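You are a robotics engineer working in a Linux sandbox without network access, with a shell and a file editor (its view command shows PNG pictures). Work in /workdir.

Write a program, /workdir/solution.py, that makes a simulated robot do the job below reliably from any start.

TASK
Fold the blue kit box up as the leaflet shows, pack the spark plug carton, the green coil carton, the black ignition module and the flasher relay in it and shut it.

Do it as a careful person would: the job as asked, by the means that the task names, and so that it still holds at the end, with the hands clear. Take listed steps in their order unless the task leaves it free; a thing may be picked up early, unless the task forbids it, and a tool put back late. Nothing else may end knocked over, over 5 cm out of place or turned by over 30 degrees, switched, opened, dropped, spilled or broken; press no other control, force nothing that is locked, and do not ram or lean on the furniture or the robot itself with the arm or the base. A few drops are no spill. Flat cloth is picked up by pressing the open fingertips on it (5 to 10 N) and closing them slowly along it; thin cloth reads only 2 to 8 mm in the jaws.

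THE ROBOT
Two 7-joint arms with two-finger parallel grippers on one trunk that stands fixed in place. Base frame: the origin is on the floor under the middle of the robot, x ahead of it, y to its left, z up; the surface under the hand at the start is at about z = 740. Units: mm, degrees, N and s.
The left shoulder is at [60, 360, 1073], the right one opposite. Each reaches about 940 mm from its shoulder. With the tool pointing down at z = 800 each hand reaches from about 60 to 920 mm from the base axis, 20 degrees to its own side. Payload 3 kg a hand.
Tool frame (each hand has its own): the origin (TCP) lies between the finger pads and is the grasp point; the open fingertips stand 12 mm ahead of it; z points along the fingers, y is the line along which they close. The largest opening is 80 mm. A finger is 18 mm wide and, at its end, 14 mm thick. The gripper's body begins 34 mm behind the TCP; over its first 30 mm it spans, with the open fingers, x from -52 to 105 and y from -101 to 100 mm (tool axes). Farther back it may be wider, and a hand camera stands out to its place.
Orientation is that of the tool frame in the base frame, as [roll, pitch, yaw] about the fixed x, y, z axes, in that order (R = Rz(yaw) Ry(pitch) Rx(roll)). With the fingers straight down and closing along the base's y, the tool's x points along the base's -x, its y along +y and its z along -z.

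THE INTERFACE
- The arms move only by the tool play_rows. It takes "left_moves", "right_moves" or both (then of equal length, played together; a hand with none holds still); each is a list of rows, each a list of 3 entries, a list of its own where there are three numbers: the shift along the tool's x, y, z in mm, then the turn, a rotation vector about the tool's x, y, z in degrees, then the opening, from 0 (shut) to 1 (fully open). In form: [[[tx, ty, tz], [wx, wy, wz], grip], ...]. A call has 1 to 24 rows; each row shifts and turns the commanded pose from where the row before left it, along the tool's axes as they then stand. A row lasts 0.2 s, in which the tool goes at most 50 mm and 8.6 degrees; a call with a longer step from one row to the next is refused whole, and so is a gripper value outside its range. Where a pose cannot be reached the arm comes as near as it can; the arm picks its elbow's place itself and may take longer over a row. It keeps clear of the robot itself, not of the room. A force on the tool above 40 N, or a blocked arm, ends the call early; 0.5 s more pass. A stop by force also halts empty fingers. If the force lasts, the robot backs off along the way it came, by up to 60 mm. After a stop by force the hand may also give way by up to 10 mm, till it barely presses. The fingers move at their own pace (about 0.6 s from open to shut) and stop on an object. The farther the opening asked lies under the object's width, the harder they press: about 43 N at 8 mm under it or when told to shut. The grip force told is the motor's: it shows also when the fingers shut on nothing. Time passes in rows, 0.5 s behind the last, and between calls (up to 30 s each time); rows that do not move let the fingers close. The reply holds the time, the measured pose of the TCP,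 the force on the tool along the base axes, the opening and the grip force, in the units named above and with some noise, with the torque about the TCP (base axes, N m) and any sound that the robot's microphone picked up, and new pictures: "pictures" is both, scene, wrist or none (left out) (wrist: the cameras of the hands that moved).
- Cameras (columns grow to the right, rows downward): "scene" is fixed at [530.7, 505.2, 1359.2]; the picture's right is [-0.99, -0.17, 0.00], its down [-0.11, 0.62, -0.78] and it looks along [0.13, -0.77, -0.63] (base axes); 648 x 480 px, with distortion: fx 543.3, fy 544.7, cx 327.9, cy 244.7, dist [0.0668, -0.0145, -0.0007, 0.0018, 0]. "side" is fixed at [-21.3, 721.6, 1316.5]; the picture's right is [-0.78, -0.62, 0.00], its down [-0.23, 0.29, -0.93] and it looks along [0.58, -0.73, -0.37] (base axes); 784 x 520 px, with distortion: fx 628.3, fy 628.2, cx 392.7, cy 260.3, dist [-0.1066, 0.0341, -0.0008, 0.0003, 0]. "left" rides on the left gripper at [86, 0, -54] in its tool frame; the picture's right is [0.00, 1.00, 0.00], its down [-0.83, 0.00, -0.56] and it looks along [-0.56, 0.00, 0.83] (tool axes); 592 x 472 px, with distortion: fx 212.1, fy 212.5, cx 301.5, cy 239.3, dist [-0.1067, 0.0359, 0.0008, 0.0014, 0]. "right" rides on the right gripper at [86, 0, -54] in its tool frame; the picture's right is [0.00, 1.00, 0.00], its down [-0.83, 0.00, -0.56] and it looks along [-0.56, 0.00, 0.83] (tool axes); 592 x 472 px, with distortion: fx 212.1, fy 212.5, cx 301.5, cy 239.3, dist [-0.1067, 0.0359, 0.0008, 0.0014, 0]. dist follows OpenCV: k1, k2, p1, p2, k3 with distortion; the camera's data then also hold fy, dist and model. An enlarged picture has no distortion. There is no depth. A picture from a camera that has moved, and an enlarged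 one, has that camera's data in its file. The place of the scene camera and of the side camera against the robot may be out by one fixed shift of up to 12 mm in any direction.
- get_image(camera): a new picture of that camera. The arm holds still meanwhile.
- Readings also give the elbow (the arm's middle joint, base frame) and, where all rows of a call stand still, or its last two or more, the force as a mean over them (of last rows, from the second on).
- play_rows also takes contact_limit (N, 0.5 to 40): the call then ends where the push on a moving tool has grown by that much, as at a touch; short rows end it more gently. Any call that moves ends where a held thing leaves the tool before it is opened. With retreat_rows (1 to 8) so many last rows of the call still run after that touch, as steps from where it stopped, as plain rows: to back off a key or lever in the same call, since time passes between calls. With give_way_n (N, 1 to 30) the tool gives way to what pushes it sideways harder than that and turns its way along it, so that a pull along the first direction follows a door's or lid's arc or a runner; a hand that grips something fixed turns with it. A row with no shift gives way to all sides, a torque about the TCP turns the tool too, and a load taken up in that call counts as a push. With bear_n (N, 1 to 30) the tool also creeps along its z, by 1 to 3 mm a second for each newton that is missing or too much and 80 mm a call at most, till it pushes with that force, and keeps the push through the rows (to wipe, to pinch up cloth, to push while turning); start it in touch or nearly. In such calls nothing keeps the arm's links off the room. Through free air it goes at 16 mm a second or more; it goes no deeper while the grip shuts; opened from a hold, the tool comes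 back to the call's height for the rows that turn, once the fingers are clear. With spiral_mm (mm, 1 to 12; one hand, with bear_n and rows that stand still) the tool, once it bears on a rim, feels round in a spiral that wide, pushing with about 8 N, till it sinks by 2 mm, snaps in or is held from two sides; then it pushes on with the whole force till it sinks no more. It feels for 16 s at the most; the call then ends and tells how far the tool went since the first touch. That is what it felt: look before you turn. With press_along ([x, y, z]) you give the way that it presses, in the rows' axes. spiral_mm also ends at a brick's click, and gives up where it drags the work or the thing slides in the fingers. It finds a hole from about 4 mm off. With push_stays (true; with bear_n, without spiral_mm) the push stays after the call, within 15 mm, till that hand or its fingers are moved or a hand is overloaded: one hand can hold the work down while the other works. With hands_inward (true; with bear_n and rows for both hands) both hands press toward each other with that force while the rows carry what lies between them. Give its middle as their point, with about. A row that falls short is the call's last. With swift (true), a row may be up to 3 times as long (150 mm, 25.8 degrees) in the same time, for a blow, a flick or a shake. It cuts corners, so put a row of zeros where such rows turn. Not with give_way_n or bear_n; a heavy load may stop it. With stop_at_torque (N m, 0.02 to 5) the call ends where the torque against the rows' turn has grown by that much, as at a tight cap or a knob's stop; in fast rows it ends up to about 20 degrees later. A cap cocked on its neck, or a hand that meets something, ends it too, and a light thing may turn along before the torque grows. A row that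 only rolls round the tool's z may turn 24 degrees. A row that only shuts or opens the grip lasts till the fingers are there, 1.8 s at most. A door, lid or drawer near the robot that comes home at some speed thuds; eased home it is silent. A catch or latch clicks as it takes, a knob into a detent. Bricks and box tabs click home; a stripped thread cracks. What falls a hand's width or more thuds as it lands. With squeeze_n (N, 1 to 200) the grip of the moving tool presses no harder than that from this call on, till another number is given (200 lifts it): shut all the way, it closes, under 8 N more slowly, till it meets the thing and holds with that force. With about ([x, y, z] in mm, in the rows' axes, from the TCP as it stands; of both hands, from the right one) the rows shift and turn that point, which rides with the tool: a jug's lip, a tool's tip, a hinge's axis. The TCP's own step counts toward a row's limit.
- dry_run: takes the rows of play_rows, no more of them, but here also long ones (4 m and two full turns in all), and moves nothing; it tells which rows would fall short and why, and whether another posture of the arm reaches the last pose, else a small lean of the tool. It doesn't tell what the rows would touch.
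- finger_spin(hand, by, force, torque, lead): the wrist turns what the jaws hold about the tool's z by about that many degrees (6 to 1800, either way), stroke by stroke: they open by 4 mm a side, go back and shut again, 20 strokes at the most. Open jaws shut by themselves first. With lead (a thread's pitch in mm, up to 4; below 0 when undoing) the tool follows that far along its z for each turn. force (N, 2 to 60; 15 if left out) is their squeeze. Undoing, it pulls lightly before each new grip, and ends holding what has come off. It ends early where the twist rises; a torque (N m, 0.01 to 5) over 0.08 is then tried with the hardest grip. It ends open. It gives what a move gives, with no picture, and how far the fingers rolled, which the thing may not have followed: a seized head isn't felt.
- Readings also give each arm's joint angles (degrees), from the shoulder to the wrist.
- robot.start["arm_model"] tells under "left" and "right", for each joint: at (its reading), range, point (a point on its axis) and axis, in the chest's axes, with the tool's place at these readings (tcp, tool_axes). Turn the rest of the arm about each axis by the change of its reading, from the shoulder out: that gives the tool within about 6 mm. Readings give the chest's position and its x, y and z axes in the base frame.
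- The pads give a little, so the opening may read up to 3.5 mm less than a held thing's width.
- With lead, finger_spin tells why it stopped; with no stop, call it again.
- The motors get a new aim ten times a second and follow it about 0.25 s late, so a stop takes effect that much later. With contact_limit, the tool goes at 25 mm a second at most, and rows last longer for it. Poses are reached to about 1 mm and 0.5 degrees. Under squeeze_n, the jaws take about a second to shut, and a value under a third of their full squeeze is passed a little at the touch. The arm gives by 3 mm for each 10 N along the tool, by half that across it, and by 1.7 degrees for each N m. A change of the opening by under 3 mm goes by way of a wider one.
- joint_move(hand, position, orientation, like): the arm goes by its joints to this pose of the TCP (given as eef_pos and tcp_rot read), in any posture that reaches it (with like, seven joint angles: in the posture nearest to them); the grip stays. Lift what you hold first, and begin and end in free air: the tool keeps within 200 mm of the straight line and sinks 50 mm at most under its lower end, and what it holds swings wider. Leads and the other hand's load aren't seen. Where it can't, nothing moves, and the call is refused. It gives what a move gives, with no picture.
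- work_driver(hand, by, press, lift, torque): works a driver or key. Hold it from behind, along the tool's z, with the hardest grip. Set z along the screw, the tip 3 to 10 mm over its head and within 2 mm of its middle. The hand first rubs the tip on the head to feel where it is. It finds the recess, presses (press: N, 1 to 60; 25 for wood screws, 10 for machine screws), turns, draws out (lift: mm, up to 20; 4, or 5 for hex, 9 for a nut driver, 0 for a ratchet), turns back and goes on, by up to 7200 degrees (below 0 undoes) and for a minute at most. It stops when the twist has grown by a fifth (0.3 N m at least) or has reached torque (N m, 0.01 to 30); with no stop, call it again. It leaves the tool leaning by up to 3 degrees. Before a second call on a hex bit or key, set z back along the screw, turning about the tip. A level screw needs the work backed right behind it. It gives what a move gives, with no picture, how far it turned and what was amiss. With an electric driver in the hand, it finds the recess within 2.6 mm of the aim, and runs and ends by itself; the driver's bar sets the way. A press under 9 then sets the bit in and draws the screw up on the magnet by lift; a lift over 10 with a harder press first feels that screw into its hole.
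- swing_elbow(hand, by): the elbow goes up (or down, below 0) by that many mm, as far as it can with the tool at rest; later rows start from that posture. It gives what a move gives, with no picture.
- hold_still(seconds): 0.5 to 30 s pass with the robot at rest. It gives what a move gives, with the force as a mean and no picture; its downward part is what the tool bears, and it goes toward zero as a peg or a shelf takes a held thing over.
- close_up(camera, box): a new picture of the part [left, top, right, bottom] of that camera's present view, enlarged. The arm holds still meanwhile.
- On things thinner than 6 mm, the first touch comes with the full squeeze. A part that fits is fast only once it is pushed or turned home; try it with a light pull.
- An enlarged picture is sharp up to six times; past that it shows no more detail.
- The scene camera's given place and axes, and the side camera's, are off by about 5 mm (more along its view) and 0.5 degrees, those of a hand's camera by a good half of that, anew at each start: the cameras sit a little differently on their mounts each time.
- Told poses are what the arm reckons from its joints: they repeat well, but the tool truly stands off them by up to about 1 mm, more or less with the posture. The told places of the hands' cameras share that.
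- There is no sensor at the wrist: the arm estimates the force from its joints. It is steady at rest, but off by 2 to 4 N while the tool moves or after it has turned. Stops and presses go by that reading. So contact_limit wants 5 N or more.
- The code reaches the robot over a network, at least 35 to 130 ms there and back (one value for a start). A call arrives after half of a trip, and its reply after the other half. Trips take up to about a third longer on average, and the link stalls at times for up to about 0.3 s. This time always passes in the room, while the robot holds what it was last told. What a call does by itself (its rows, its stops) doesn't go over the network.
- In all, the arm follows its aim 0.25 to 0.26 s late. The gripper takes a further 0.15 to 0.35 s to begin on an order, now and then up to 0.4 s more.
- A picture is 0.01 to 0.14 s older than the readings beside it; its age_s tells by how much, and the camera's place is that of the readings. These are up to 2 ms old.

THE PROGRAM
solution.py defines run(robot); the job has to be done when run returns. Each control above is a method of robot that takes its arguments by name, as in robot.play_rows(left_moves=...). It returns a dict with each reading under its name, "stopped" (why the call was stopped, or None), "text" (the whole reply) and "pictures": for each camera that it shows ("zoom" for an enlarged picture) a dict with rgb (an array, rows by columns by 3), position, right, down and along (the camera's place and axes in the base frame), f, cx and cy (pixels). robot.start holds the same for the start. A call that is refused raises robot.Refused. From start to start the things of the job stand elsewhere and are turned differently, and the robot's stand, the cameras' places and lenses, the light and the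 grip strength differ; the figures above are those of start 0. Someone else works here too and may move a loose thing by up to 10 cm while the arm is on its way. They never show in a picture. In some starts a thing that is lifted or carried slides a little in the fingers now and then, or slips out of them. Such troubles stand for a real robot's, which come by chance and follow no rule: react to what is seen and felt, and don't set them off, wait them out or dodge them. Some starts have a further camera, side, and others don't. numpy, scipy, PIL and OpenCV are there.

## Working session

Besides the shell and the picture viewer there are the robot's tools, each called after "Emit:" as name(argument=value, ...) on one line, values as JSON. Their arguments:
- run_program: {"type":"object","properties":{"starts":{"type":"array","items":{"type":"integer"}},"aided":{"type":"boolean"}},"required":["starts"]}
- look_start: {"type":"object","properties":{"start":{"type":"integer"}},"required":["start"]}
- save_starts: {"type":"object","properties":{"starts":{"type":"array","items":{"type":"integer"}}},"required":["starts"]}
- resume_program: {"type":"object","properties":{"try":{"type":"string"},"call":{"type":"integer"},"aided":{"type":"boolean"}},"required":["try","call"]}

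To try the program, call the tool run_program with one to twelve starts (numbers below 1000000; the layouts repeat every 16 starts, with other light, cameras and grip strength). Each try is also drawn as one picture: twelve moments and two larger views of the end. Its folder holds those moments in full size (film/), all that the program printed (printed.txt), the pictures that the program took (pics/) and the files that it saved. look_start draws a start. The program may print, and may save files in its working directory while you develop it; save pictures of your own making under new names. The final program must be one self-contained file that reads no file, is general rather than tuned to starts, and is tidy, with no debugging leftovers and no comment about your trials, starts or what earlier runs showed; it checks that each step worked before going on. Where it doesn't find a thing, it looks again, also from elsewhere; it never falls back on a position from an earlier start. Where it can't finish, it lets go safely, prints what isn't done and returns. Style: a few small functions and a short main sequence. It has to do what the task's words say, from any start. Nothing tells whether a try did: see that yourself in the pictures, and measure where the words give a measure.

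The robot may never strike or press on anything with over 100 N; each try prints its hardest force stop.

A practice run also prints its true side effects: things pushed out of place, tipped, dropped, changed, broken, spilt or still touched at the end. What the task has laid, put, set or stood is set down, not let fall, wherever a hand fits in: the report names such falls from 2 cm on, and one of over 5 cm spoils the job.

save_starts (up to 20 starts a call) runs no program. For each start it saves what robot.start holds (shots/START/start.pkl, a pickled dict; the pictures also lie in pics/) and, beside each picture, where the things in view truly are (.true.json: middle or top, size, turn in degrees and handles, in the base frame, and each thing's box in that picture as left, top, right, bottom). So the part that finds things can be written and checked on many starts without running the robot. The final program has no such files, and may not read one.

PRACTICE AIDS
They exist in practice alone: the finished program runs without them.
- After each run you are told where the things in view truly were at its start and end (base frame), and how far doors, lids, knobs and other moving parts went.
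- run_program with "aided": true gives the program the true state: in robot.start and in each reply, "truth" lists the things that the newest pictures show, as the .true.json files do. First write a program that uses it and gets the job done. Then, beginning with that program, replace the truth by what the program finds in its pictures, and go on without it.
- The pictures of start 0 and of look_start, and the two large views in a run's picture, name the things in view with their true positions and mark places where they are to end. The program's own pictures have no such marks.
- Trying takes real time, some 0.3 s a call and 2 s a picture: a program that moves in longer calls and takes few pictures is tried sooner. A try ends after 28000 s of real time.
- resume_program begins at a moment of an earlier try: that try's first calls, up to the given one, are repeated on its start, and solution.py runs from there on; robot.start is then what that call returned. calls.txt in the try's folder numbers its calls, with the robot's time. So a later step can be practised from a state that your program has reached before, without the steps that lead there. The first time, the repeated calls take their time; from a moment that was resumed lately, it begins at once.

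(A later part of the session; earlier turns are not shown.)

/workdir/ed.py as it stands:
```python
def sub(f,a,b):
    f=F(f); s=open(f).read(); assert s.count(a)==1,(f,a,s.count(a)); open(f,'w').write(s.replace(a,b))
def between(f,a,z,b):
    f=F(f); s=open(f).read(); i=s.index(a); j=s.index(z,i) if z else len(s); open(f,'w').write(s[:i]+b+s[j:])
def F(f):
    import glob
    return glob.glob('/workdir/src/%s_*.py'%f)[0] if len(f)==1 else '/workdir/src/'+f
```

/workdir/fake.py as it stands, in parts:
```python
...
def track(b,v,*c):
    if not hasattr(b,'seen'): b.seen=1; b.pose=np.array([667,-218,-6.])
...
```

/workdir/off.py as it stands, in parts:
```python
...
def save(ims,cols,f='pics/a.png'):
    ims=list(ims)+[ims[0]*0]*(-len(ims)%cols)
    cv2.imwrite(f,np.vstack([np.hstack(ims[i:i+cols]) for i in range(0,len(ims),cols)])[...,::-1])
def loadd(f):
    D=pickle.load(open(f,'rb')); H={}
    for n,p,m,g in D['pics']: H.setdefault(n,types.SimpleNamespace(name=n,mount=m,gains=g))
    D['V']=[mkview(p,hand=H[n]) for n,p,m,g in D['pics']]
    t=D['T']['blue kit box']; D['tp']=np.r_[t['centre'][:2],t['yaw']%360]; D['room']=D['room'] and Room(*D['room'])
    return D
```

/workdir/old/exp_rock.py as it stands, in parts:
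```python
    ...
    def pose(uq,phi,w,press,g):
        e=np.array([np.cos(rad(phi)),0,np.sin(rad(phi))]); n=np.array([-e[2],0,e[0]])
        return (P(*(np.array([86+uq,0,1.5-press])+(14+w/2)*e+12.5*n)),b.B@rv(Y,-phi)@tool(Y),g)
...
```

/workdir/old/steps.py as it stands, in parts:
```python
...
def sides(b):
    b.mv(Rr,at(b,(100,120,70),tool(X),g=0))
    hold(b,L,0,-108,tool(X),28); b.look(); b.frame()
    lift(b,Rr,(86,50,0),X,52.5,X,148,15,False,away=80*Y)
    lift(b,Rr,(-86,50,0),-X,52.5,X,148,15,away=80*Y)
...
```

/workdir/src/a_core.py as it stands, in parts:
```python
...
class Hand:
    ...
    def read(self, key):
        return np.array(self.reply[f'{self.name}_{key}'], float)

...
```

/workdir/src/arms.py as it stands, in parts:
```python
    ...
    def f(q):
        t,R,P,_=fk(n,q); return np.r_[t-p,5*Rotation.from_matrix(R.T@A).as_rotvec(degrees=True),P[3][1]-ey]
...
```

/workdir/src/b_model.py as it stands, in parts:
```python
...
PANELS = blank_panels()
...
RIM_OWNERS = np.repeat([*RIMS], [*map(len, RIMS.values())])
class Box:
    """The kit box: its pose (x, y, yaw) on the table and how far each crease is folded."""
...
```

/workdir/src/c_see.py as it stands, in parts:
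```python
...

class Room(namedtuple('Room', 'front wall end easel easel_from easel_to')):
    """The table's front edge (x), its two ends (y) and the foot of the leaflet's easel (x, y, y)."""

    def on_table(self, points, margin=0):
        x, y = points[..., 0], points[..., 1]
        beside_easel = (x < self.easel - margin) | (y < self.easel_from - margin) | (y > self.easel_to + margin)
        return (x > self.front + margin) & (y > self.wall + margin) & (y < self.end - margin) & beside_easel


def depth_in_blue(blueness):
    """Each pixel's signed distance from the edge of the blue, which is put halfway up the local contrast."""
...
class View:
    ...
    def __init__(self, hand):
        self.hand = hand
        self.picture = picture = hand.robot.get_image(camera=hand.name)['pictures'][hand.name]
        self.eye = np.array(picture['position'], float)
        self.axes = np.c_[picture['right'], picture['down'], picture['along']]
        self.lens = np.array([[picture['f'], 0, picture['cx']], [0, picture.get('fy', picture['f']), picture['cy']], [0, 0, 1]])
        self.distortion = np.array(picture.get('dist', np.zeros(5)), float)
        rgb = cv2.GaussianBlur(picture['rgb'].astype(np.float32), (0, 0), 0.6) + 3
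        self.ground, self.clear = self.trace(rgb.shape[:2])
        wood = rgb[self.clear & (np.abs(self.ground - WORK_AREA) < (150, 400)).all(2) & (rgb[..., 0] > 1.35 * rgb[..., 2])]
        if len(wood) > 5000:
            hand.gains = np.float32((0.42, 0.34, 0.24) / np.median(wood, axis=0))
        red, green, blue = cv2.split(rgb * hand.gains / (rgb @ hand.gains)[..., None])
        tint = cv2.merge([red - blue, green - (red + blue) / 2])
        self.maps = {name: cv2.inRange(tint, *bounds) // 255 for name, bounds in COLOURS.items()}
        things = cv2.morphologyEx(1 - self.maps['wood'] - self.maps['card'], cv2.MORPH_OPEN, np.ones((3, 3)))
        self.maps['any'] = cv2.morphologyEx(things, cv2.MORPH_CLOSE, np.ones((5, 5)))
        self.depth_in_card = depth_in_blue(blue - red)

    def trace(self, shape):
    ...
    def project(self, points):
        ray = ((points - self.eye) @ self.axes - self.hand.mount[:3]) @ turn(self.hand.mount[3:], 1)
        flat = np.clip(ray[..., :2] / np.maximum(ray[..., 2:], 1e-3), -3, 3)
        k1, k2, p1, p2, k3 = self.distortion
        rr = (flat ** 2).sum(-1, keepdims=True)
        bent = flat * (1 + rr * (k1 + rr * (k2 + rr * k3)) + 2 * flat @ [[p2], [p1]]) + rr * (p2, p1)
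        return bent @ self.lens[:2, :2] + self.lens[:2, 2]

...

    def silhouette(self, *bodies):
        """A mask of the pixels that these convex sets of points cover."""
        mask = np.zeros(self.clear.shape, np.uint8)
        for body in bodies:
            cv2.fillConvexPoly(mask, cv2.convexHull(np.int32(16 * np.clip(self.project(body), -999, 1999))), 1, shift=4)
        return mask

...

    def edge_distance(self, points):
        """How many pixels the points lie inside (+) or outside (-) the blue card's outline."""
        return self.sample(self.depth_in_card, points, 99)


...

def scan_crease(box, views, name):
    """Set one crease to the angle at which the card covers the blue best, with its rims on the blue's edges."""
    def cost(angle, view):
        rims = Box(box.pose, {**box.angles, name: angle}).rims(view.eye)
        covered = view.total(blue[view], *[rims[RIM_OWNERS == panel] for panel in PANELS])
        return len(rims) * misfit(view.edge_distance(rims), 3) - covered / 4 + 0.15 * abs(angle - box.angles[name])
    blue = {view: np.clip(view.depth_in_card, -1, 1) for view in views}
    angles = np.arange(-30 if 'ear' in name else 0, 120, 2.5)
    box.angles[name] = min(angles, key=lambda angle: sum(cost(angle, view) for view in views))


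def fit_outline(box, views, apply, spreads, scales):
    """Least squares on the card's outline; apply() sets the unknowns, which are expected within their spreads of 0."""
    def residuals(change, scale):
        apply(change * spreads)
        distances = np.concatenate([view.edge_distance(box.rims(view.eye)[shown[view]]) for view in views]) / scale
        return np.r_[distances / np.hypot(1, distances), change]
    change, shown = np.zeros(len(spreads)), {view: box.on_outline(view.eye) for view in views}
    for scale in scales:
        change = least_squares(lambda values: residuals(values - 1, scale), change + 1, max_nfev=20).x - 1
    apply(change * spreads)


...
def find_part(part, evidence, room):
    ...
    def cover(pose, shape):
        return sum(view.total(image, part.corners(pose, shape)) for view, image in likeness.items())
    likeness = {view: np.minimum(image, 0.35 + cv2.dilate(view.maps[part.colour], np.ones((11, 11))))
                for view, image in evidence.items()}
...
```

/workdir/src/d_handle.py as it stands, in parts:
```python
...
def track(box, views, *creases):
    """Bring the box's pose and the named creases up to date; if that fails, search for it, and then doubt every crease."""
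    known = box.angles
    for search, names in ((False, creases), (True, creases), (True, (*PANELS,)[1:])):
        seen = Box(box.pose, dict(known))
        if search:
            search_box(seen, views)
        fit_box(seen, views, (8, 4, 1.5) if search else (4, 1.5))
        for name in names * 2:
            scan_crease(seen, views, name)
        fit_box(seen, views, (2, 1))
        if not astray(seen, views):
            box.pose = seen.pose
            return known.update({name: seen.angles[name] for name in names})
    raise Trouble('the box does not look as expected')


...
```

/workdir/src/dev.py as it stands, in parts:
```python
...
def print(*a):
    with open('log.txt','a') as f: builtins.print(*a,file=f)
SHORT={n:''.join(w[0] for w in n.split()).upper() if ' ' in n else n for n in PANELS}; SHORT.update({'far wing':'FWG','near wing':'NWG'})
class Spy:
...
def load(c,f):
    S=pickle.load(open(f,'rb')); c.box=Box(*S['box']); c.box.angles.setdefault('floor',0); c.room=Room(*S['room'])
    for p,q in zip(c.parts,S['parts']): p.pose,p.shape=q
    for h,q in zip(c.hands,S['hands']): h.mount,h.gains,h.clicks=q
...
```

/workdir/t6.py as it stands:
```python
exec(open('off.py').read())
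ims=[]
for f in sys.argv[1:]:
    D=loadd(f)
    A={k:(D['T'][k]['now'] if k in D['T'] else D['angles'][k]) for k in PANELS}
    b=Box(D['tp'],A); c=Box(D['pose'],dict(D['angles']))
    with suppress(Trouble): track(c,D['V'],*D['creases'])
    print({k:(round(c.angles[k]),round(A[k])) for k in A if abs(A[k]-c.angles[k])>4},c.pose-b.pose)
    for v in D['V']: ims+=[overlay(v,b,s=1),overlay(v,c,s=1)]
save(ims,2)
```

View /workdir/pics/a.png

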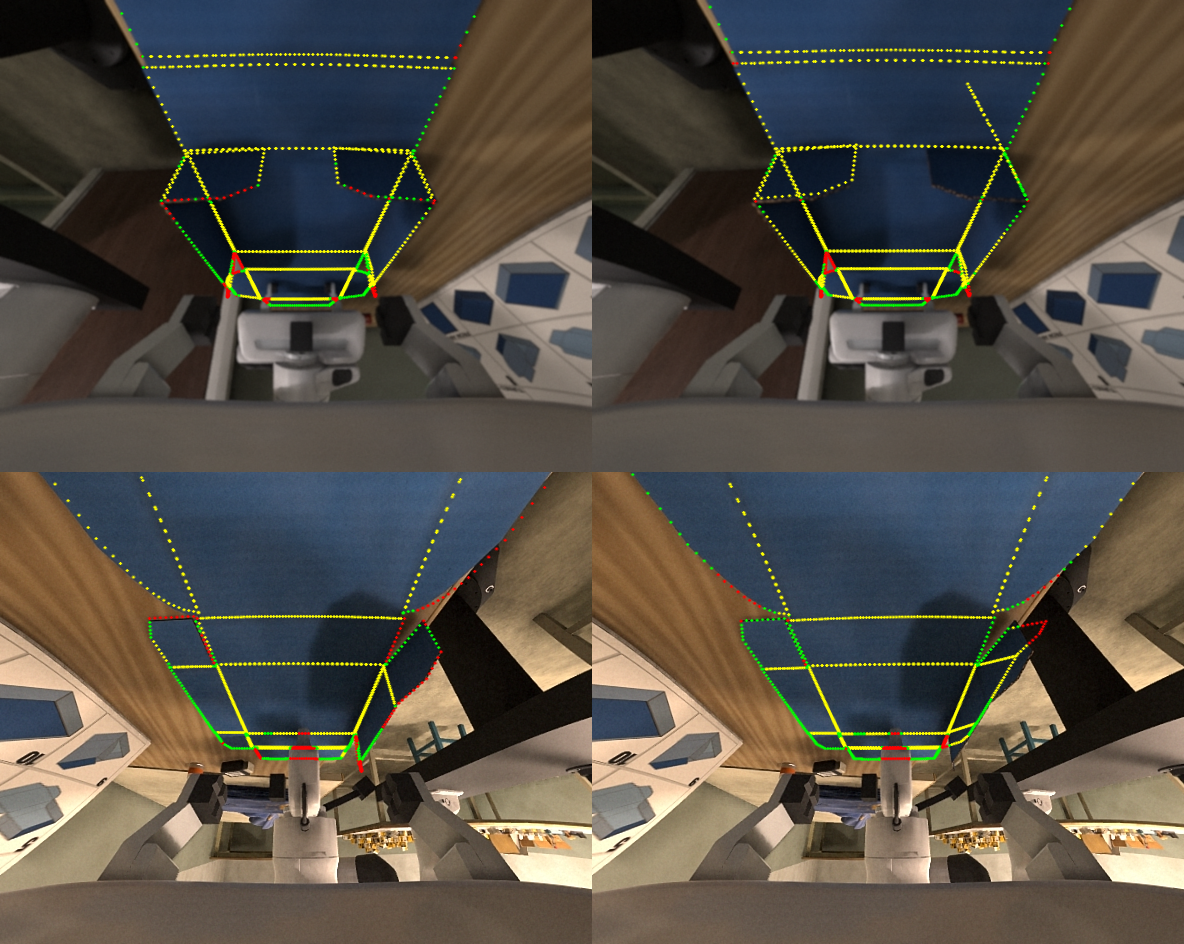

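```bash
cd /workdir && cat > lf <<'E'
#!/bin/bash
# lf RUNDIR FROM_REGEX NLINES [width]
grep -vE 'drift| parts |CLOSE #[0-9]+ 1[0-9]' /workdir/runs/$1/log.txt | awk "/$2/,0" | head -$3 | sed -E "s/ +/ /g; s/\[ /[/g; s/ (NS|FS|NFE|FFE|FW|WT|IW)=(8[5-9]|9[0-6])(\/(8[5-9]|9[0-6]))?\b//g; s/stopped in row [0-9]+ \([a-z ]*\): the force on the to[a-z]* //; s/the force on the tool passed its limit at//; s/\(the readings are from after the stop\)//; s/; the commanded pose is now the me[a-z ]*//" | cut -c1-${4:-190}
E
chmod +x lf; ./lf 084_start4 'STEP 5' 12; ./lf 084_start4 'STEP 7' 14; ./lf 084_start12 'STEP 4' 9 260; ./lf 084_start12 'STEP 7' 8; ./lf 084_start12 'STEP 9' 14; ./lf 084_start15 'STEP 4' 7 260
```

```text
STEP 5 fold_back_ears #352 t=551 real 492
 #362 t=562 box lr [596.3 -113.4 178.6] err [1.3 -2.4 -0.4] NBE=-20/-20 FBE=-18/-17
 #377 t=583 box r [595.4 -97.6 178.6] err [0.4 -2.6 -0.4] NBE=-21/-20 FBE=-18/-17
 #384 t=608 box r [647.5 -79.6 6.1] err [21.5 -46.6 168.1] NBE=32/-16 FBE=-18
 #388 t=616 ['right hand out of reach, approached as far as the arm can: row 4 (row 4: the arm would meet the other arm; short by 10.0 mm and 6.0 degrees)', 'stopped in row 5 (right hand):  
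 CLOSE #388 -31 knob/hand door 229
 TROUBLE #388 passed its limit at 40 N [('fold_back_ears', 1066), ('fold_until', 969), ('push_ear', 954), ('travel', 119)]
 #389 t=618 ['stopped in row 7 (left hand):  46 N  (hand on the other arm); the comma'] l [599.9 -33.2 810.1] F[-0.6 -0.3 0.6] w80.1
 CLOSE #389 -29 knob/hand door 213
 CLOSE #390 4 knob/hand door 193
 #405 t=636 box lr [625.3 -36.5 198.3] err [-0.7 -3.5 0.3] NBE=32/-16 FBE=-18
 #430 t=674 box lr [593.4 -110.3 179.3] err [1.4 -3.3 -0.7] NBE=32/-16 FBE=-18/-17
STEP 7 fold_back_wall #655 t=1094 real 931
 #660 t=1101 box lr [591.6 -109.8 180.5] err [-1.4 -3.8 0.5] flap=47/46 NBE=90 NWG=94/91 FBE=93 FWG=92/91
 #684 t=1155 box r [591.3 -88.9 180. ] err [1.3 -0.9 -1. ] BW=6/12 lid=7 flap=41 NBE=90/90 NWG=94 FBE=93/90 FWG=92
 TROUBLE #684 the back wall is not creased [('fold_back_wall', 1103)]
 #700 t=1175 box lr [589.9 -91. 180.2] err [-0.1 -3. -0.8] BW=6/12 lid=7/-2 flap=41/46 NBE=90 NWG=94/91 FBE=93 FWG=92/91
 #725 t=1208 box lr [593.5 -110.9 179.2] err [1.5 -2.9 -0.8] BW=6/12 lid=7/-2 flap=41/46 NBE=90 NWG=94/91 FBE=93 FWG=92/91
 #747 t=1259 box r [591.3 -92.1 179.5] err [-0.7 -2.1 0.5] BW=10/12 flap=46 NBE=90/89 NWG=94 FBE=93/90 FWG=92
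 TROUBLE #747 the back wall is not creased [('fold_back_wall', 1103)]
 #763 t=1280 box lr [593.4 -93.6 178.8] err [1.4 -3.6 -0.2] BW=10/12 flap=46/46 NBE=90 NWG=94/91 FBE=93 FWG=92/91
 #785 t=1333 box r [591.6 -75.3 179. ] err [-0.4 -2.3 -0. ] BW=10/12 flap=47 NBE=90/89 NWG=94 FBE=93/89 FWG=92
 TROUBLE #785 the back wall is not creased [('fold_back_wall', 1103)]
 #801 t=1352 box lr [594. -76.2 178.3] err [2. -3.2 -0.7] BW=10/12 flap=47/46 NBE=90 NWG=94/91 FBE=93 FWG=92/90
 #819 t=1378 box lr [593.4 -109.7 179.3] err [1.4 -2.7 -0.7] BW=10/12 flap=47/46 NBE=90 NWG=94/91 FBE=93 FWG=92/90
 #842 t=1430 box r [593.3 -93.3 179.2] err [-0.7 -1.3 0.2] BW=8/11 flap=44 NBE=90/89 NWG=94 FBE=93/89 FWG=92
STEP 4 fold_front #286 t=422 real 383
 #298 t=436 box lr [593.1 -111.6 179.2] err [1.1 1.4 0.2] NBE=-17/-17 FBE=-20/-19
 #313 t=457 box l [592.1 -114. 179.7] err [-0.9 -1. 0.7] NBE=-17/-17 FBE=-20
 #317 t=465 ['stopped in row 11 (left hand):  40 N '] l [606.6 79.7 753. ] F[0.2 3.3 -2. ] w5.8
 TROUBLE #317 passed its limit at 40 N [('fold_front', 1044), ('prise', 907), ('move', 154), ('play', 190)]
 #333 t=484 box lr [593.6 -111.8 179.2] err [0.6 2.2 0.2] NBE=-17/-17 FBE=-20/-19
 #348 t=504 box l [592.6 -114.3 179.6] err [-1.4 -0.3 0.6] NBE=-17/-17 FBE=-20
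 #352 t=511 None [] l [606.4 75.6 753.1] F[-0.4 15.6 1.4] w0.0
 #374 t=556 ['stopped in row 1 (right hand):  40 N '] l [605.6 -43.3 771.4] F[-0.5 0.4 1.3] w6.1
STEP 7 fold_back_wall #545 t=844 real 774
 #552 t=854 box lr [601.5 -120.5 178.8] err [0.5 -2.5 -0.2] flap=50/50 NBE=89/91 NWG=93/92 FBE=91/91 FWG=92/91
 #576 t=906 box r [602.5 -102. 178. ] err [1.5 -3. -1. ] BW=10/12 lid=8 flap=47 NBE=89/90 NWG=93 FBE=91/90 FWG=92
 TROUBLE #576 the back wall is not creased [('fold_back_wall', 1103)]
 #592 t=925 box lr [601. -101.5 178.5] err [0. -2.5 -0.5] BW=10/12 lid=8/-2 flap=47/50 NBE=89 NWG=93/92 FBE=91 FWG=92/91
 #614 t=975 box r [601.6 -97.8 179.6] err [-0.4 3.2 0.6] BW=31 lid=8 flap=40/45 NBE=89/90 NWG=93 FBE=91/90 FWG=92
STEP 8 pack #614 t=975 real 880
 #628 t=990 box lr [601.8 -101.2 179.1] err [0.8 -2.2 0.1] BW=31/31 lid=8/-1 flap=40/45 NBE=89 NWG=93/92 FBE=91 FWG=92/91
STEP 9 shut_lid #789 t=1180 real 1023
 #794 t=1185 box lr [602.2 -100.8 178.9] err [1.2 -1.8 -0.1] BW=31/31 lid=8/-1 flap=40/45 NBE=89 NWG=93/92 FBE=91 FWG=92/91
 #838 t=1272 box r [602.2 -100.8 178.9] err [-1.8 -173.8 -0.1] BW=88/30 lid=88 flap=88 NBE=89/91 NWG=93/92 FBE=91/89 FWG=92
 TROUBLE #838 the box does not look as expected [('shut_lid', 1162), ('look', 579), ('track', 1274), ('track', 573)]
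 #859 t=1303 box lr [609.2 70.5 179. ] err [5.2 -2.5 -0. ] BW=88 lid=88 flap=88/38 NBE=89/91 NWG=93/92 FBE=91 FWG=92
 #881 t=1338 None [] l [610.1 143.2 825.8] F[2.1 1.2 -2.3] w79.9 r [611.9 70.9 848.9] F[-4.4 -5.7 16.1] w0.0
 #882 t=1338 None [] l [610.2 144.4 819.4] F[0.9 2. -1.5] w79.9 r [612.7 71. 847.9] F[-6.6 -9.1 20.8] w0.0
 #883 t=1340 None [] l [610.7 144.4 811.9] F[1.5 2.3 -2. ] w79.9 r [613.3 72.7 846.3] F[-4.4 -9.3 26.5] w0.0
 #885 t=1344 None [] r [611.2 86.8 828. ] F[-5.5 9.6 31.6] w0.0
 #898 t=1380 box r [602.9 77.8 179.6] err [-0.1 0.8 0.6] lid=80 flap=96/42 NBE=89/92 NWG=93/92 FBE=91 FWG=92
 TROUBLE #898 the lid has sprung open [('shut_lid', 1164)]
 #916 t=1406 box lr [603.8 75.2 179.7] err [0.8 -1.8 0.7] FW=81/90 BW=17 lid=60 flap=46/42 NBE=89/92 NWG=83/92 FBE=92 FWG=92
 #937 t=1452 None [] l [604.3 147.1 831.9] F[1.8 2.7 -0.9] w79.9 r [605.3 76.1 850.5] F[-5.9 -4.6 11.3] w0.0
 #938 t=1452 None [] l [604. 148.2 825.4] F[2.1 2.6 -1.5] w79.9 r [605.9 76.9 848.9] F[-3.5 -5. 14.6] w0.0
STEP 4 fold_front #307 t=475 real 431
 #320 t=490 box lr [591.1 -110.3 179.7] err [-0.9 -1.3 0.7] NBE=-20/-20 FBE=-18/-18
 #334 t=510 box l [591.4 -108.7 179.1] err [-0.6 0.3 0.1] NBE=-20/-20 FBE=-18
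 #357 t=560 ['stopped in row 1 (right hand):  40 N '] l [604.5 -38. 779.6] F[0. 1. 1.2] w6.4
 TROUBLE #357 passed its limit at 40 N [('fold_front', 1052), ('seat_tabs', 1029), ('grip', 157), ('move', 154)]
 #369 t=574 box lr [592.3 -107.4 180.3] err [-0.7 -1.4 0.3]/52/57/54 NBE=-20/-20 FBE=-18/-18
 #383 t=594 box l [592.3 -104.7 179.8] err [-0.7 1.3 -0.2] FW=46/51 WT=22/57/54 NBE=-20/-20 FBE=-18
```

```bash
cd /workdir
python3 - <<'E'
import glob,re,numpy as np
np.set_printoptions(precision=1,suppress=True,linewidth=200)
for d in sorted(glob.glob('/workdir/runs/079_*')+glob.glob('/workdir/runs/084_*')):
    st=0; E={}
    for l in open(d+'/log.txt'):
        if l.startswith('STEP'): st=int(l.split()[1])
        m=re.search(r'box lr \[.*?\] err \[(.*?)\]',l)
        if m: E.setdefault(st,[]).append(np.array(m[1].split(),float))
    print(d[-11:],' '.join('%d:%+.1f,%+.1f'%(k,*np.median(v,0)[:2]) for k,v in E.items() if k>1))
E
grep -h mount runs/084_start{4,12}/log.txt; python3 t6.py runs/084_start4/d0660_box.pkl; python3 -c "
import cv2; a=cv2.imread('/workdir/pics/a.png'); import numpy as np
r=lambda i:cv2.resize(i,None,fx=2.2,fy=2.2,interpolation=cv2.INTER_CUBIC)
cv2.imwrite('/workdir/pics/a.png',np.vstack([r(np.hstack([a[40:260,o:o+200],a[512:732,o+270:o+592]])) for o in (0,592)]))"
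```

```text
/079_start0 2:-1.3,-0.6 3:+1.0,-0.5 4:-1.8,-1.0
/079_start1 2:+0.6,+0.6 3:+0.9,+0.6 4:-0.1,+0.3 5:-0.1,-0.4 6:+0.8,-0.3 7:+0.9,-0.4 8:+1.6,-0.6
/079_start2 2:+1.4,-0.9 3:+1.8,-0.8 4:+0.7,-0.7 5:+0.1,-1.3 6:+1.9,-1.1 7:+1.3,-2.0 8:+1.4,-2.1 9:+0.9,-2.3
/079_start5 2:-1.2,-0.4 3:-0.9,+0.6 4:-0.9,+0.3
084_start10 2:-0.3,+0.1 3:-0.3,+0.3 4:+0.3,-0.2 5:+0.3,+0.3 6:+0.6,-0.1 7:+0.4,-0.3 8:-0.1,-0.6 9:-0.2,-0.5
084_start12 2:-0.4,+1.8 3:+0.7,+1.3 4:+0.9,+2.2 5:+1.1,+1.9 6:+0.7,+2.4 7:+0.2,-2.5 8:+1.2,-2.3 9:+1.0,-1.8
084_start14 2:+0.3,-0.3
084_start15 2:-1.0,-1.7 3:-0.3,-1.4 4:-0.8,-1.4 5:+0.4,-1.5 6:+0.5,-1.9 7:-0.1,-1.8 8:+1.4,-0.9 9:+1.2,-1.1
/084_start3 2:+0.6,+1.0 3:+0.7,-1.4
/084_start4 2:+0.8,-3.3 3:+0.6,-2.7 4:+1.3,-2.4 5:+1.2,-3.5 6:+0.6,-2.2 7:+1.4,-3.1
/084_start6 2:+0.1,+2.1 3:-1.1,-0.9
/084_start7 2:-0.2,+1.0 3:-0.3,+0.6 4:+0.5,+1.0 5:-0.5,+1.5 6:-0.1,+1.0 7:+0.0,-1.3 8:+0.1,-1.5 9:-0.1,-1.6
  mount left [-0.8, 0.95, 1.91, -0.17, 0.06, -0.09] [ 607.5 -108.5  163.9] [609.0, -108.0, 741.0] 164.0
  mount right [1.15, -0.8, 1.23, -0.12, 0.31, -0.16] [ 608.6 -111.1  163.8] [609.0, -108.0, 741.0] 164.0
  mount left [-1.14, -0.53, -0.49, -0.1, 0.37, -0.6] [607.  -99.5 183.4] [608.0, -98.0, 741.0] -177.0
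  mount right [-0.03, 0.52, -0.55, -0.12, 0.17, -0.32] [607.6 -96.7 183.1] [608.0, -98.0, 741.0] -177.0
{} [-1.39 -3.76  0.46]
```

View /workdir/pics/a.png

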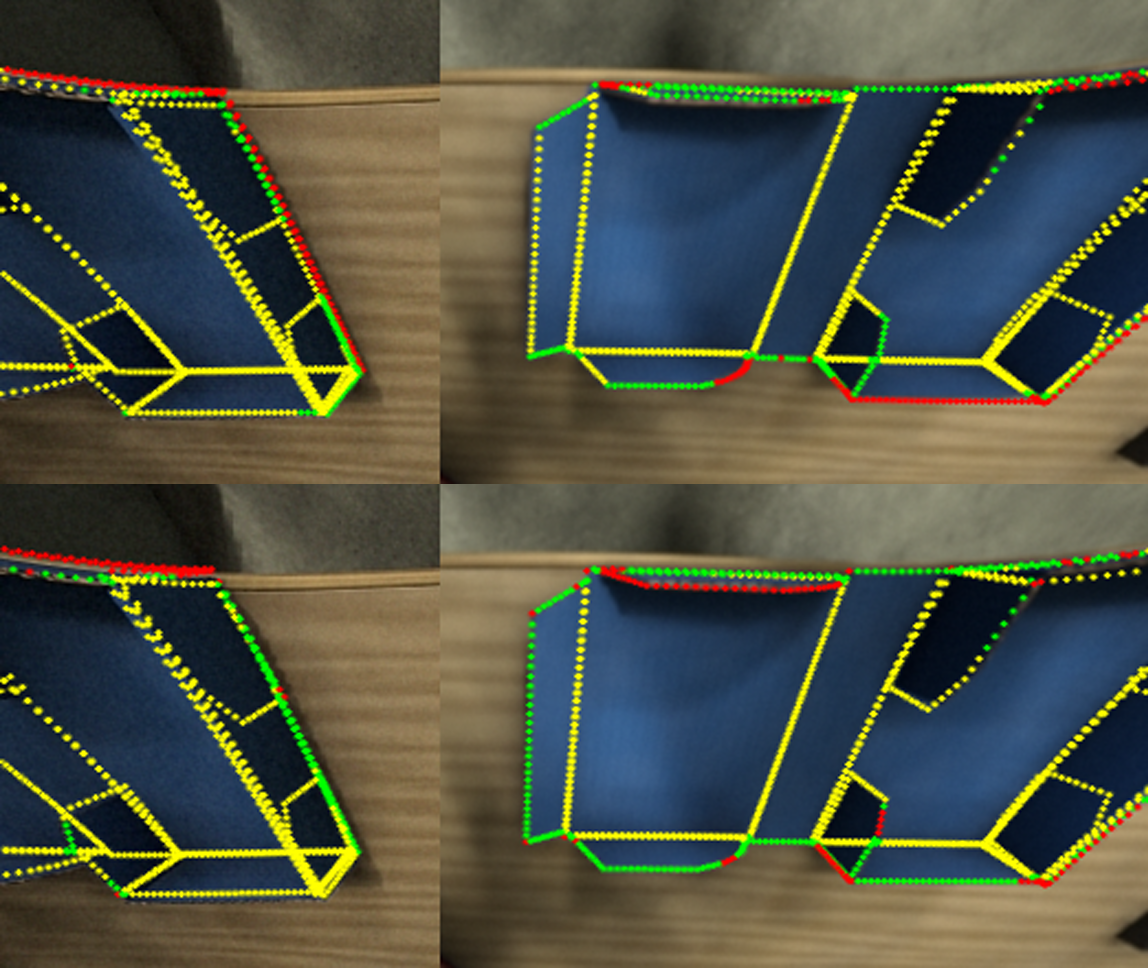

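```bash
cd /workdir && cat > t9.py <<'E'
# offline crease test: python3 t9.py [modes]
exec(open('off.py').read())
from multiprocessing import Pool
S={n:''.join(w[0] for w in n.split()).upper() if ' ' in n else n for n in PANELS}; S.update({'far wing':'FWG','near wing':'NWG'})
LIM={'084_start3':310,'084_start6':365,'084_start14':185,'084_start4':380,'079_start0':300,'079_start5':360,'084_start12':790}
def one(f):
    D=pickle.load(open(f,'rb'))
    if not D['creases'] or int(f[-12:-8])>LIM.get(f.split('/')[1],9999): return []
    D=loadd(f); k0=D['creases'][0]; out=[]
    A={k:(D['T'][k]['now'] if k in D['fresh'] else D['angles'].get(k,0)) for k in PANELS}
    if k0 not in D['fresh'] and abs(A[k0])>30: A[k0]={'flap':47,'back wall':A[k0]}.get(k0,90)
    if k0=='back wall' and A['lid']>50: return []
    for mode in MODES:
        ang={**A,**{k:D['angles'][k] for k in D['creases']}}
        if mode=='wrong':
            if k0=='front wall': ang.update(dict.fromkeys(D['creases'],0 if A[k0]>30 else 90))
            else: ang[k0]=0 if A[k0]>25 else {'flap':42,'back wall':35}.get(k0,86)
        b=Box(D['pose'],ang); t=time.time()
        try: track(b,D['V'],*D['creases'])
        except Trouble as e: b.angles[k0]=999
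        out.append((f[5:8]+'_'+f.split('start')[1][:-8].replace('/d0','#'),mode,S[k0],b.angles[k0],A[k0],*(b.pose[:2]-D['tp'][:2]),time.time()-t))
    return out
MODES=sys.argv[1].split(',')
cv2.setNumThreads(0)
R=sum(Pool(2).map(one,sorted(sum([glob.glob('runs/%s*/d*_box.pkl'%r) for r in sys.argv[2:] or ('079','084')],[])),1),[])
for m in MODES:
    print(m,len([r for r in R if r[1]==m]),' '.join('%s:%s=%.0f/%.0f'%(r[0],*r[2:5]) for r in R if r[1]==m and abs(r[3]-r[4])>7))
for k in dict.fromkeys(r[2] for r in R):
    e=np.array([(r[3]-r[4],*r[5:]) for r in R if r[2]==k and r[1]==MODES[0] and abs(r[3]-r[4])<=7]); print(k,len(e),np.round(e.min(0)[:3],1),np.round(e.max(0),1),end='; ')
E
time OMP_NUM_THREADS=1 python3 t9.py prior,wrong
```

```text
prior 184 084_14#170:NS=-18/90 084_14#181:NS=-21/94 084_3#290:FFE=42/88 084_3#307:FFE=48/100 084_6#343:FFE=40/89 084_6#360:FFE=47/100 084_7#257:FFE=-22/-15
wrong 184 079_0#295:FW=44/52 079_1#185:NS=-21/91 079_1#260:FFE=43/88 079_1#314:FW=49/90 079_2#193:NS=-21/91 084_10#226:NS=-23/91 084_10#406:FW=46/90 084_10#448:FBE=36/92 084_12#174:NS=-20/90 084_12#437:FW=999/90 084_14#170:NS=-18/90 084_14#181:NS=-20/94 084_15#424:FW=999/90 084_15#466:FBE=37/90 084_3#307:FFE=48/100 084_4#172:NS=-22/91 084_6#343:FFE=40/89 084_6#360:FFE=47/100
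NS 24 [-2.7 -2.  -3.9] [2.4 0.7 1.3 1.1]; FS 22 [-0.3 -1.5 -4.1] [0.8 1.4 1.5 1.4]; NFE 22 [-5.2 -1.9 -1.2] [1.2 1.3 1.7 0.8]; FFE 19 [-6.6 -2.1 -0.7] [2.2 0.9 3.3 0.9]; FW 22 [-6.8 -1.8 -2. ] [0.9 0.8 2.1 1.6]; NBE 13 [-2.2 -0.2 -2.8] [0.  1.3 1.1 1. ]; FBE 12 [-1.4 -0.2 -4.2] [5.4 2.3 1.4 1. ]; NWG 12 [-3.  -0.3 -2.7] [2.5 1.2 1.4 0.6]; FWG 12 [-0.4 -0.2 -2.9] [1.7 1.9 1.3 0.6]; flap 12 [-0.3 -0.6 -3. ] [0.6 1.8 1.7 0.9]; BW 7 [-6.6 -0.9 -2. ] [3.3 1.3 3.1 1.7]; 
real	2m44.917s
user	5m21.721s
sys	0m2.450s
```

```bash
cd /workdir && python3 - <<'E'
exec(open('off.py').read())
ims=[]
for f in ('084_start3/d0290','084_start14/d0170','084_start10/d0448','084_start15/d0466','084_start12/d0437','079_start1/d0260'):
    v=loadd('runs/'+f+'_box.pkl')['V'][0]
    rgb=v.picture['rgb'].astype(np.float32)+3
    shade=np.log(cv2.GaussianBlur(rgb.sum(2),(0,0),1.3))
    e=np.maximum(np.clip(np.hypot(*np.gradient(shade))/0.08,0,1),np.clip(2.5-abs(v.depth_in_card),0,1))
    ims.append(np.uint8(np.dstack([e]*3)*255)[30:340,80:520])
save(ims,3)
E
```

```text
(no output)
```

View /workdir/pics/a.png

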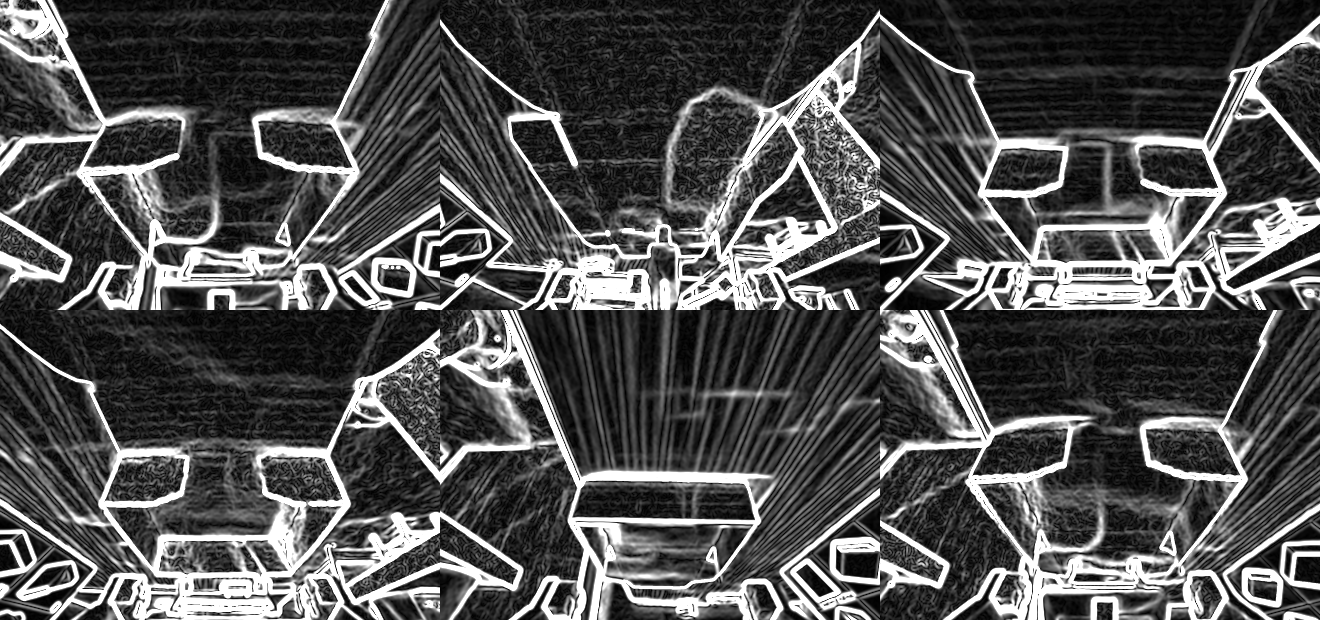

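```bash
cd /workdir && python3 - <<'E'
from ed import *
sub('c',"""        self.depth_in_card = depth_in_blue(blue - red)
""","""        self.depth_in_card = depth = depth_in_blue(blue - red)
        contrast = np.hypot(*np.gradient(np.log(cv2.GaussianBlur(rgb.sum(2), (0, 0), 1.2))))
        self.maps['cover'] = np.clip(depth, -1, 1)
        self.maps['edge'] = np.clip(np.maximum(12 * contrast * (depth > -3), 2.5 - np.abs(depth)), 0.3, 1) - 0.5
""")
between('c','    def silhouette(','    def edge_distance','''    def silhouette(self, *bodies, hollow=False):
        """A mask of the pixels that these convex sets of points cover, or only outline."""
        mask = np.zeros(self.clear.shape, np.uint8)
        for body in bodies:
            hull = cv2.convexHull(np.int32(16 * np.clip(self.project(body), -999, 1999)))
            if hollow:
                cv2.polylines(mask, [hull], True, 1, shift=4)
            else:
                cv2.fillConvexPoly(mask, hull, 1, shift=4)
        return mask

    def mean(self, image, body):
        return cv2.mean(image, self.silhouette(body))[0]

    def total(self, image, *bodies, hollow=False):
        mask = self.silhouette(*bodies, hollow=hollow)
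        return cv2.mean(image, mask)[0] * cv2.countNonZero(mask)

''')
between('c','def scan_crease','def fit_outline','''def likeness(box, view):
    """How well the card covers the blue, and how much of its rims lies on edges."""
    rims = box.rims(view.eye)
    panels = [rims[RIM_OWNERS == name] for name in PANELS]
    return view.total(view.maps['cover'], *panels) / 4 + view.total(view.maps['edge'], *panels, hollow=True)


def scan_creases(box, views, names):
    """Try every angle for the named creases, first all together and then one by one."""
    def score(angles):
        change = sum(abs(angles[name] - expected[name]) for name in names)
        return sum(likeness(Box(box.pose, angles), view) for view in views) - 0.15 * change
    expected = box.angles
    for group in [names] * (len(names) > 1) + [[name] for name in names] * 2:
        angles = np.arange(-35 if 'ear' in group[0] else 0, 120, 2.5)
        box.angles = max(box.angles, *[{**box.angles, **dict.fromkeys(group, angle)} for angle in angles], key=score)


''')
sub('c',"for view, image in likeness.items())\n    likeness = {","for view, image in matching.items())\n    matching = {")
sub('d',"""        for name in names * 2:
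            scan_crease(seen, views, name)
""","""        scan_creases(seen, views, names)
""")
E
time OMP_NUM_THREADS=1 python3 t9.py prior,wrong
```

```text
prior 184 079_1#210:FS=0/92 084_14#170:NS=-19/90 084_14#181:NS=-5/94 084_3#230:FS=0/92 084_7#257:FFE=-22/-15
wrong 184 079_1#210:FS=0/92 079_1#448:BW=19/35 079_2#472:BW=27/35 084_12#614:BW=21/35 084_14#181:NS=-8/94 084_3#230:FS=0/92 084_6#234:NS=-5/93 084_7#491:BW=25/35
NS 24 [-2.7 -2.5 -3.9] [2.4 0.7 1.3 1.9]; FS 20 [-0.3 -1.3 -4.1] [0.8 1.4 1.5 1.9]; NFE 22 [-5.2 -1.9 -1.2] [0.6 1.3 1.7 0.9]; FFE 23 [-6.6 -2.1 -0.7] [5.7 0.9 3.3 0.9]; FW 22 [-2.9 -1.8 -2. ] [1.1 0.6 2.5 2.1]; NBE 13 [-4.2 -0.2 -2.8] [0.  1.3 1.1 1.1]; FBE 12 [-1.4 -0.2 -4.2] [1.6 2.3 1.4 1.3]; NWG 12 [-3.  -0.3 -2.7] [2.5 1.2 1.4 0.7]; FWG 12 [-0.4 -0.2 -2.9] [1.7 1.9 1.3 0.6]; flap 12 [-0.3 -0.6 -3. ] [0.6 1.8 1.7 0.9]; BW 7 [-4.2 -1.  -2. ] [3.3 1.3 3.2 2.1]; 
real	3m18.510s
user	6m27.641s
sys	0m2.390s
```

```bash
cd /workdir && python3 - <<'E'
from ed import *
sub('c',"""first all together and then one by one""","""one by one and all together""")
sub('c',"""    expected = box.angles
    for group in [names] * (len(names) > 1) + [[name] for name in names] * 2:
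""","""    expected, singly = box.angles, [[name] for name in names]
    for group in [*singly[::-1], names, *singly] if len(names) > 1 else singly:
""")
E
time OMP_NUM_THREADS=1 python3 t9.py prior,wrong; ls runs/084_start12/d0[89]*box* runs/084_start12/d1*box*; python3 t6.py runs/084_start12/d0898_box.pkl runs/084_start7/d0694_box.pkl
```

```text
prior 184 084_7#257:FFE=-22/-15
wrong 184 079_0#143:NS=-10/91 079_0#182:FS=0/91 079_1#185:NS=-8/91 079_1#210:FS=0/92 079_2#193:NS=-8/91 079_2#249:FS=0/91 079_2#472:BW=2/35 079_5#178:NS=-8/91 079_5#217:FS=0/91 084_10#226:NS=-10/91 084_10#258:FS=0/91 084_12#174:NS=-10/90 084_12#229:FS=0/91 084_14#170:NS=-8/90 084_14#181:NS=-5/94 084_15#203:NS=-10/91 084_15#249:FS=0/91 084_15#561:BW=10/35 084_3#187:NS=-22/90 084_3#230:FS=0/92 084_4#172:NS=-8/91 084_4#215:FS=0/91 084_6#234:NS=-5/93 084_6#279:FS=0/91 084_7#175:NS=-20/91 084_7#218:FS=0/92 084_7#491:BW=0/35
NS 26 [-2.7 -2.1 -3.9] [2.4 0.7 1.3 2.1]; FS 22 [-0.3 -1.3 -4.2] [0.8 1.4 1.5 2.1]; NFE 22 [-5.2 -1.9 -1.2] [0.6 1.3 1.7 0.7]; FFE 23 [-6.6 -2.1 -0.7] [5.7 0.9 3.3 0.8]; FW 22 [-3.1 -1.8 -2. ] [1.1 0.7 2.5 2. ]; NBE 13 [-4.2 -0.2 -2.8] [0.  1.3 1.1 1.1]; FBE 12 [-1.4 -0.2 -4.2] [1.6 2.3 1.4 0.9]; NWG 12 [-3.  -0.3 -2.7] [2.5 1.2 1.4 0.6]; FWG 12 [-0.4 -0.2 -2.9] [1.7 1.9 1.3 0.6]; flap 12 [-0.3 -0.6 -3. ] [0.6 1.8 1.7 0.9]; BW 7 [-4.2 -0.9 -2. ] [3.3 1.3 3.2 2.1]; runs/084_start12/d0838_box.pkl
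runs/084_start12/d0859_box.pkl
runs/084_start12/d0898_box.pkl
runs/084_start12/d0916_box.pkl
runs/084_start12/d0955_box.pkl
runs/084_start12/d0975_box.pkl
runs/084_start12/d1014_box.pkl
{'back wall': (0, 30), 'lid': (80, -1), 'flap': (97, 42)} [-0.08  0.77  0.56]
{'back wall': (87, 28), 'flap': (63, 88)} [ 0.77 -0.07 -0.57]
real	3m21.517s
user	6m32.739s
sys	0m2.623s
```

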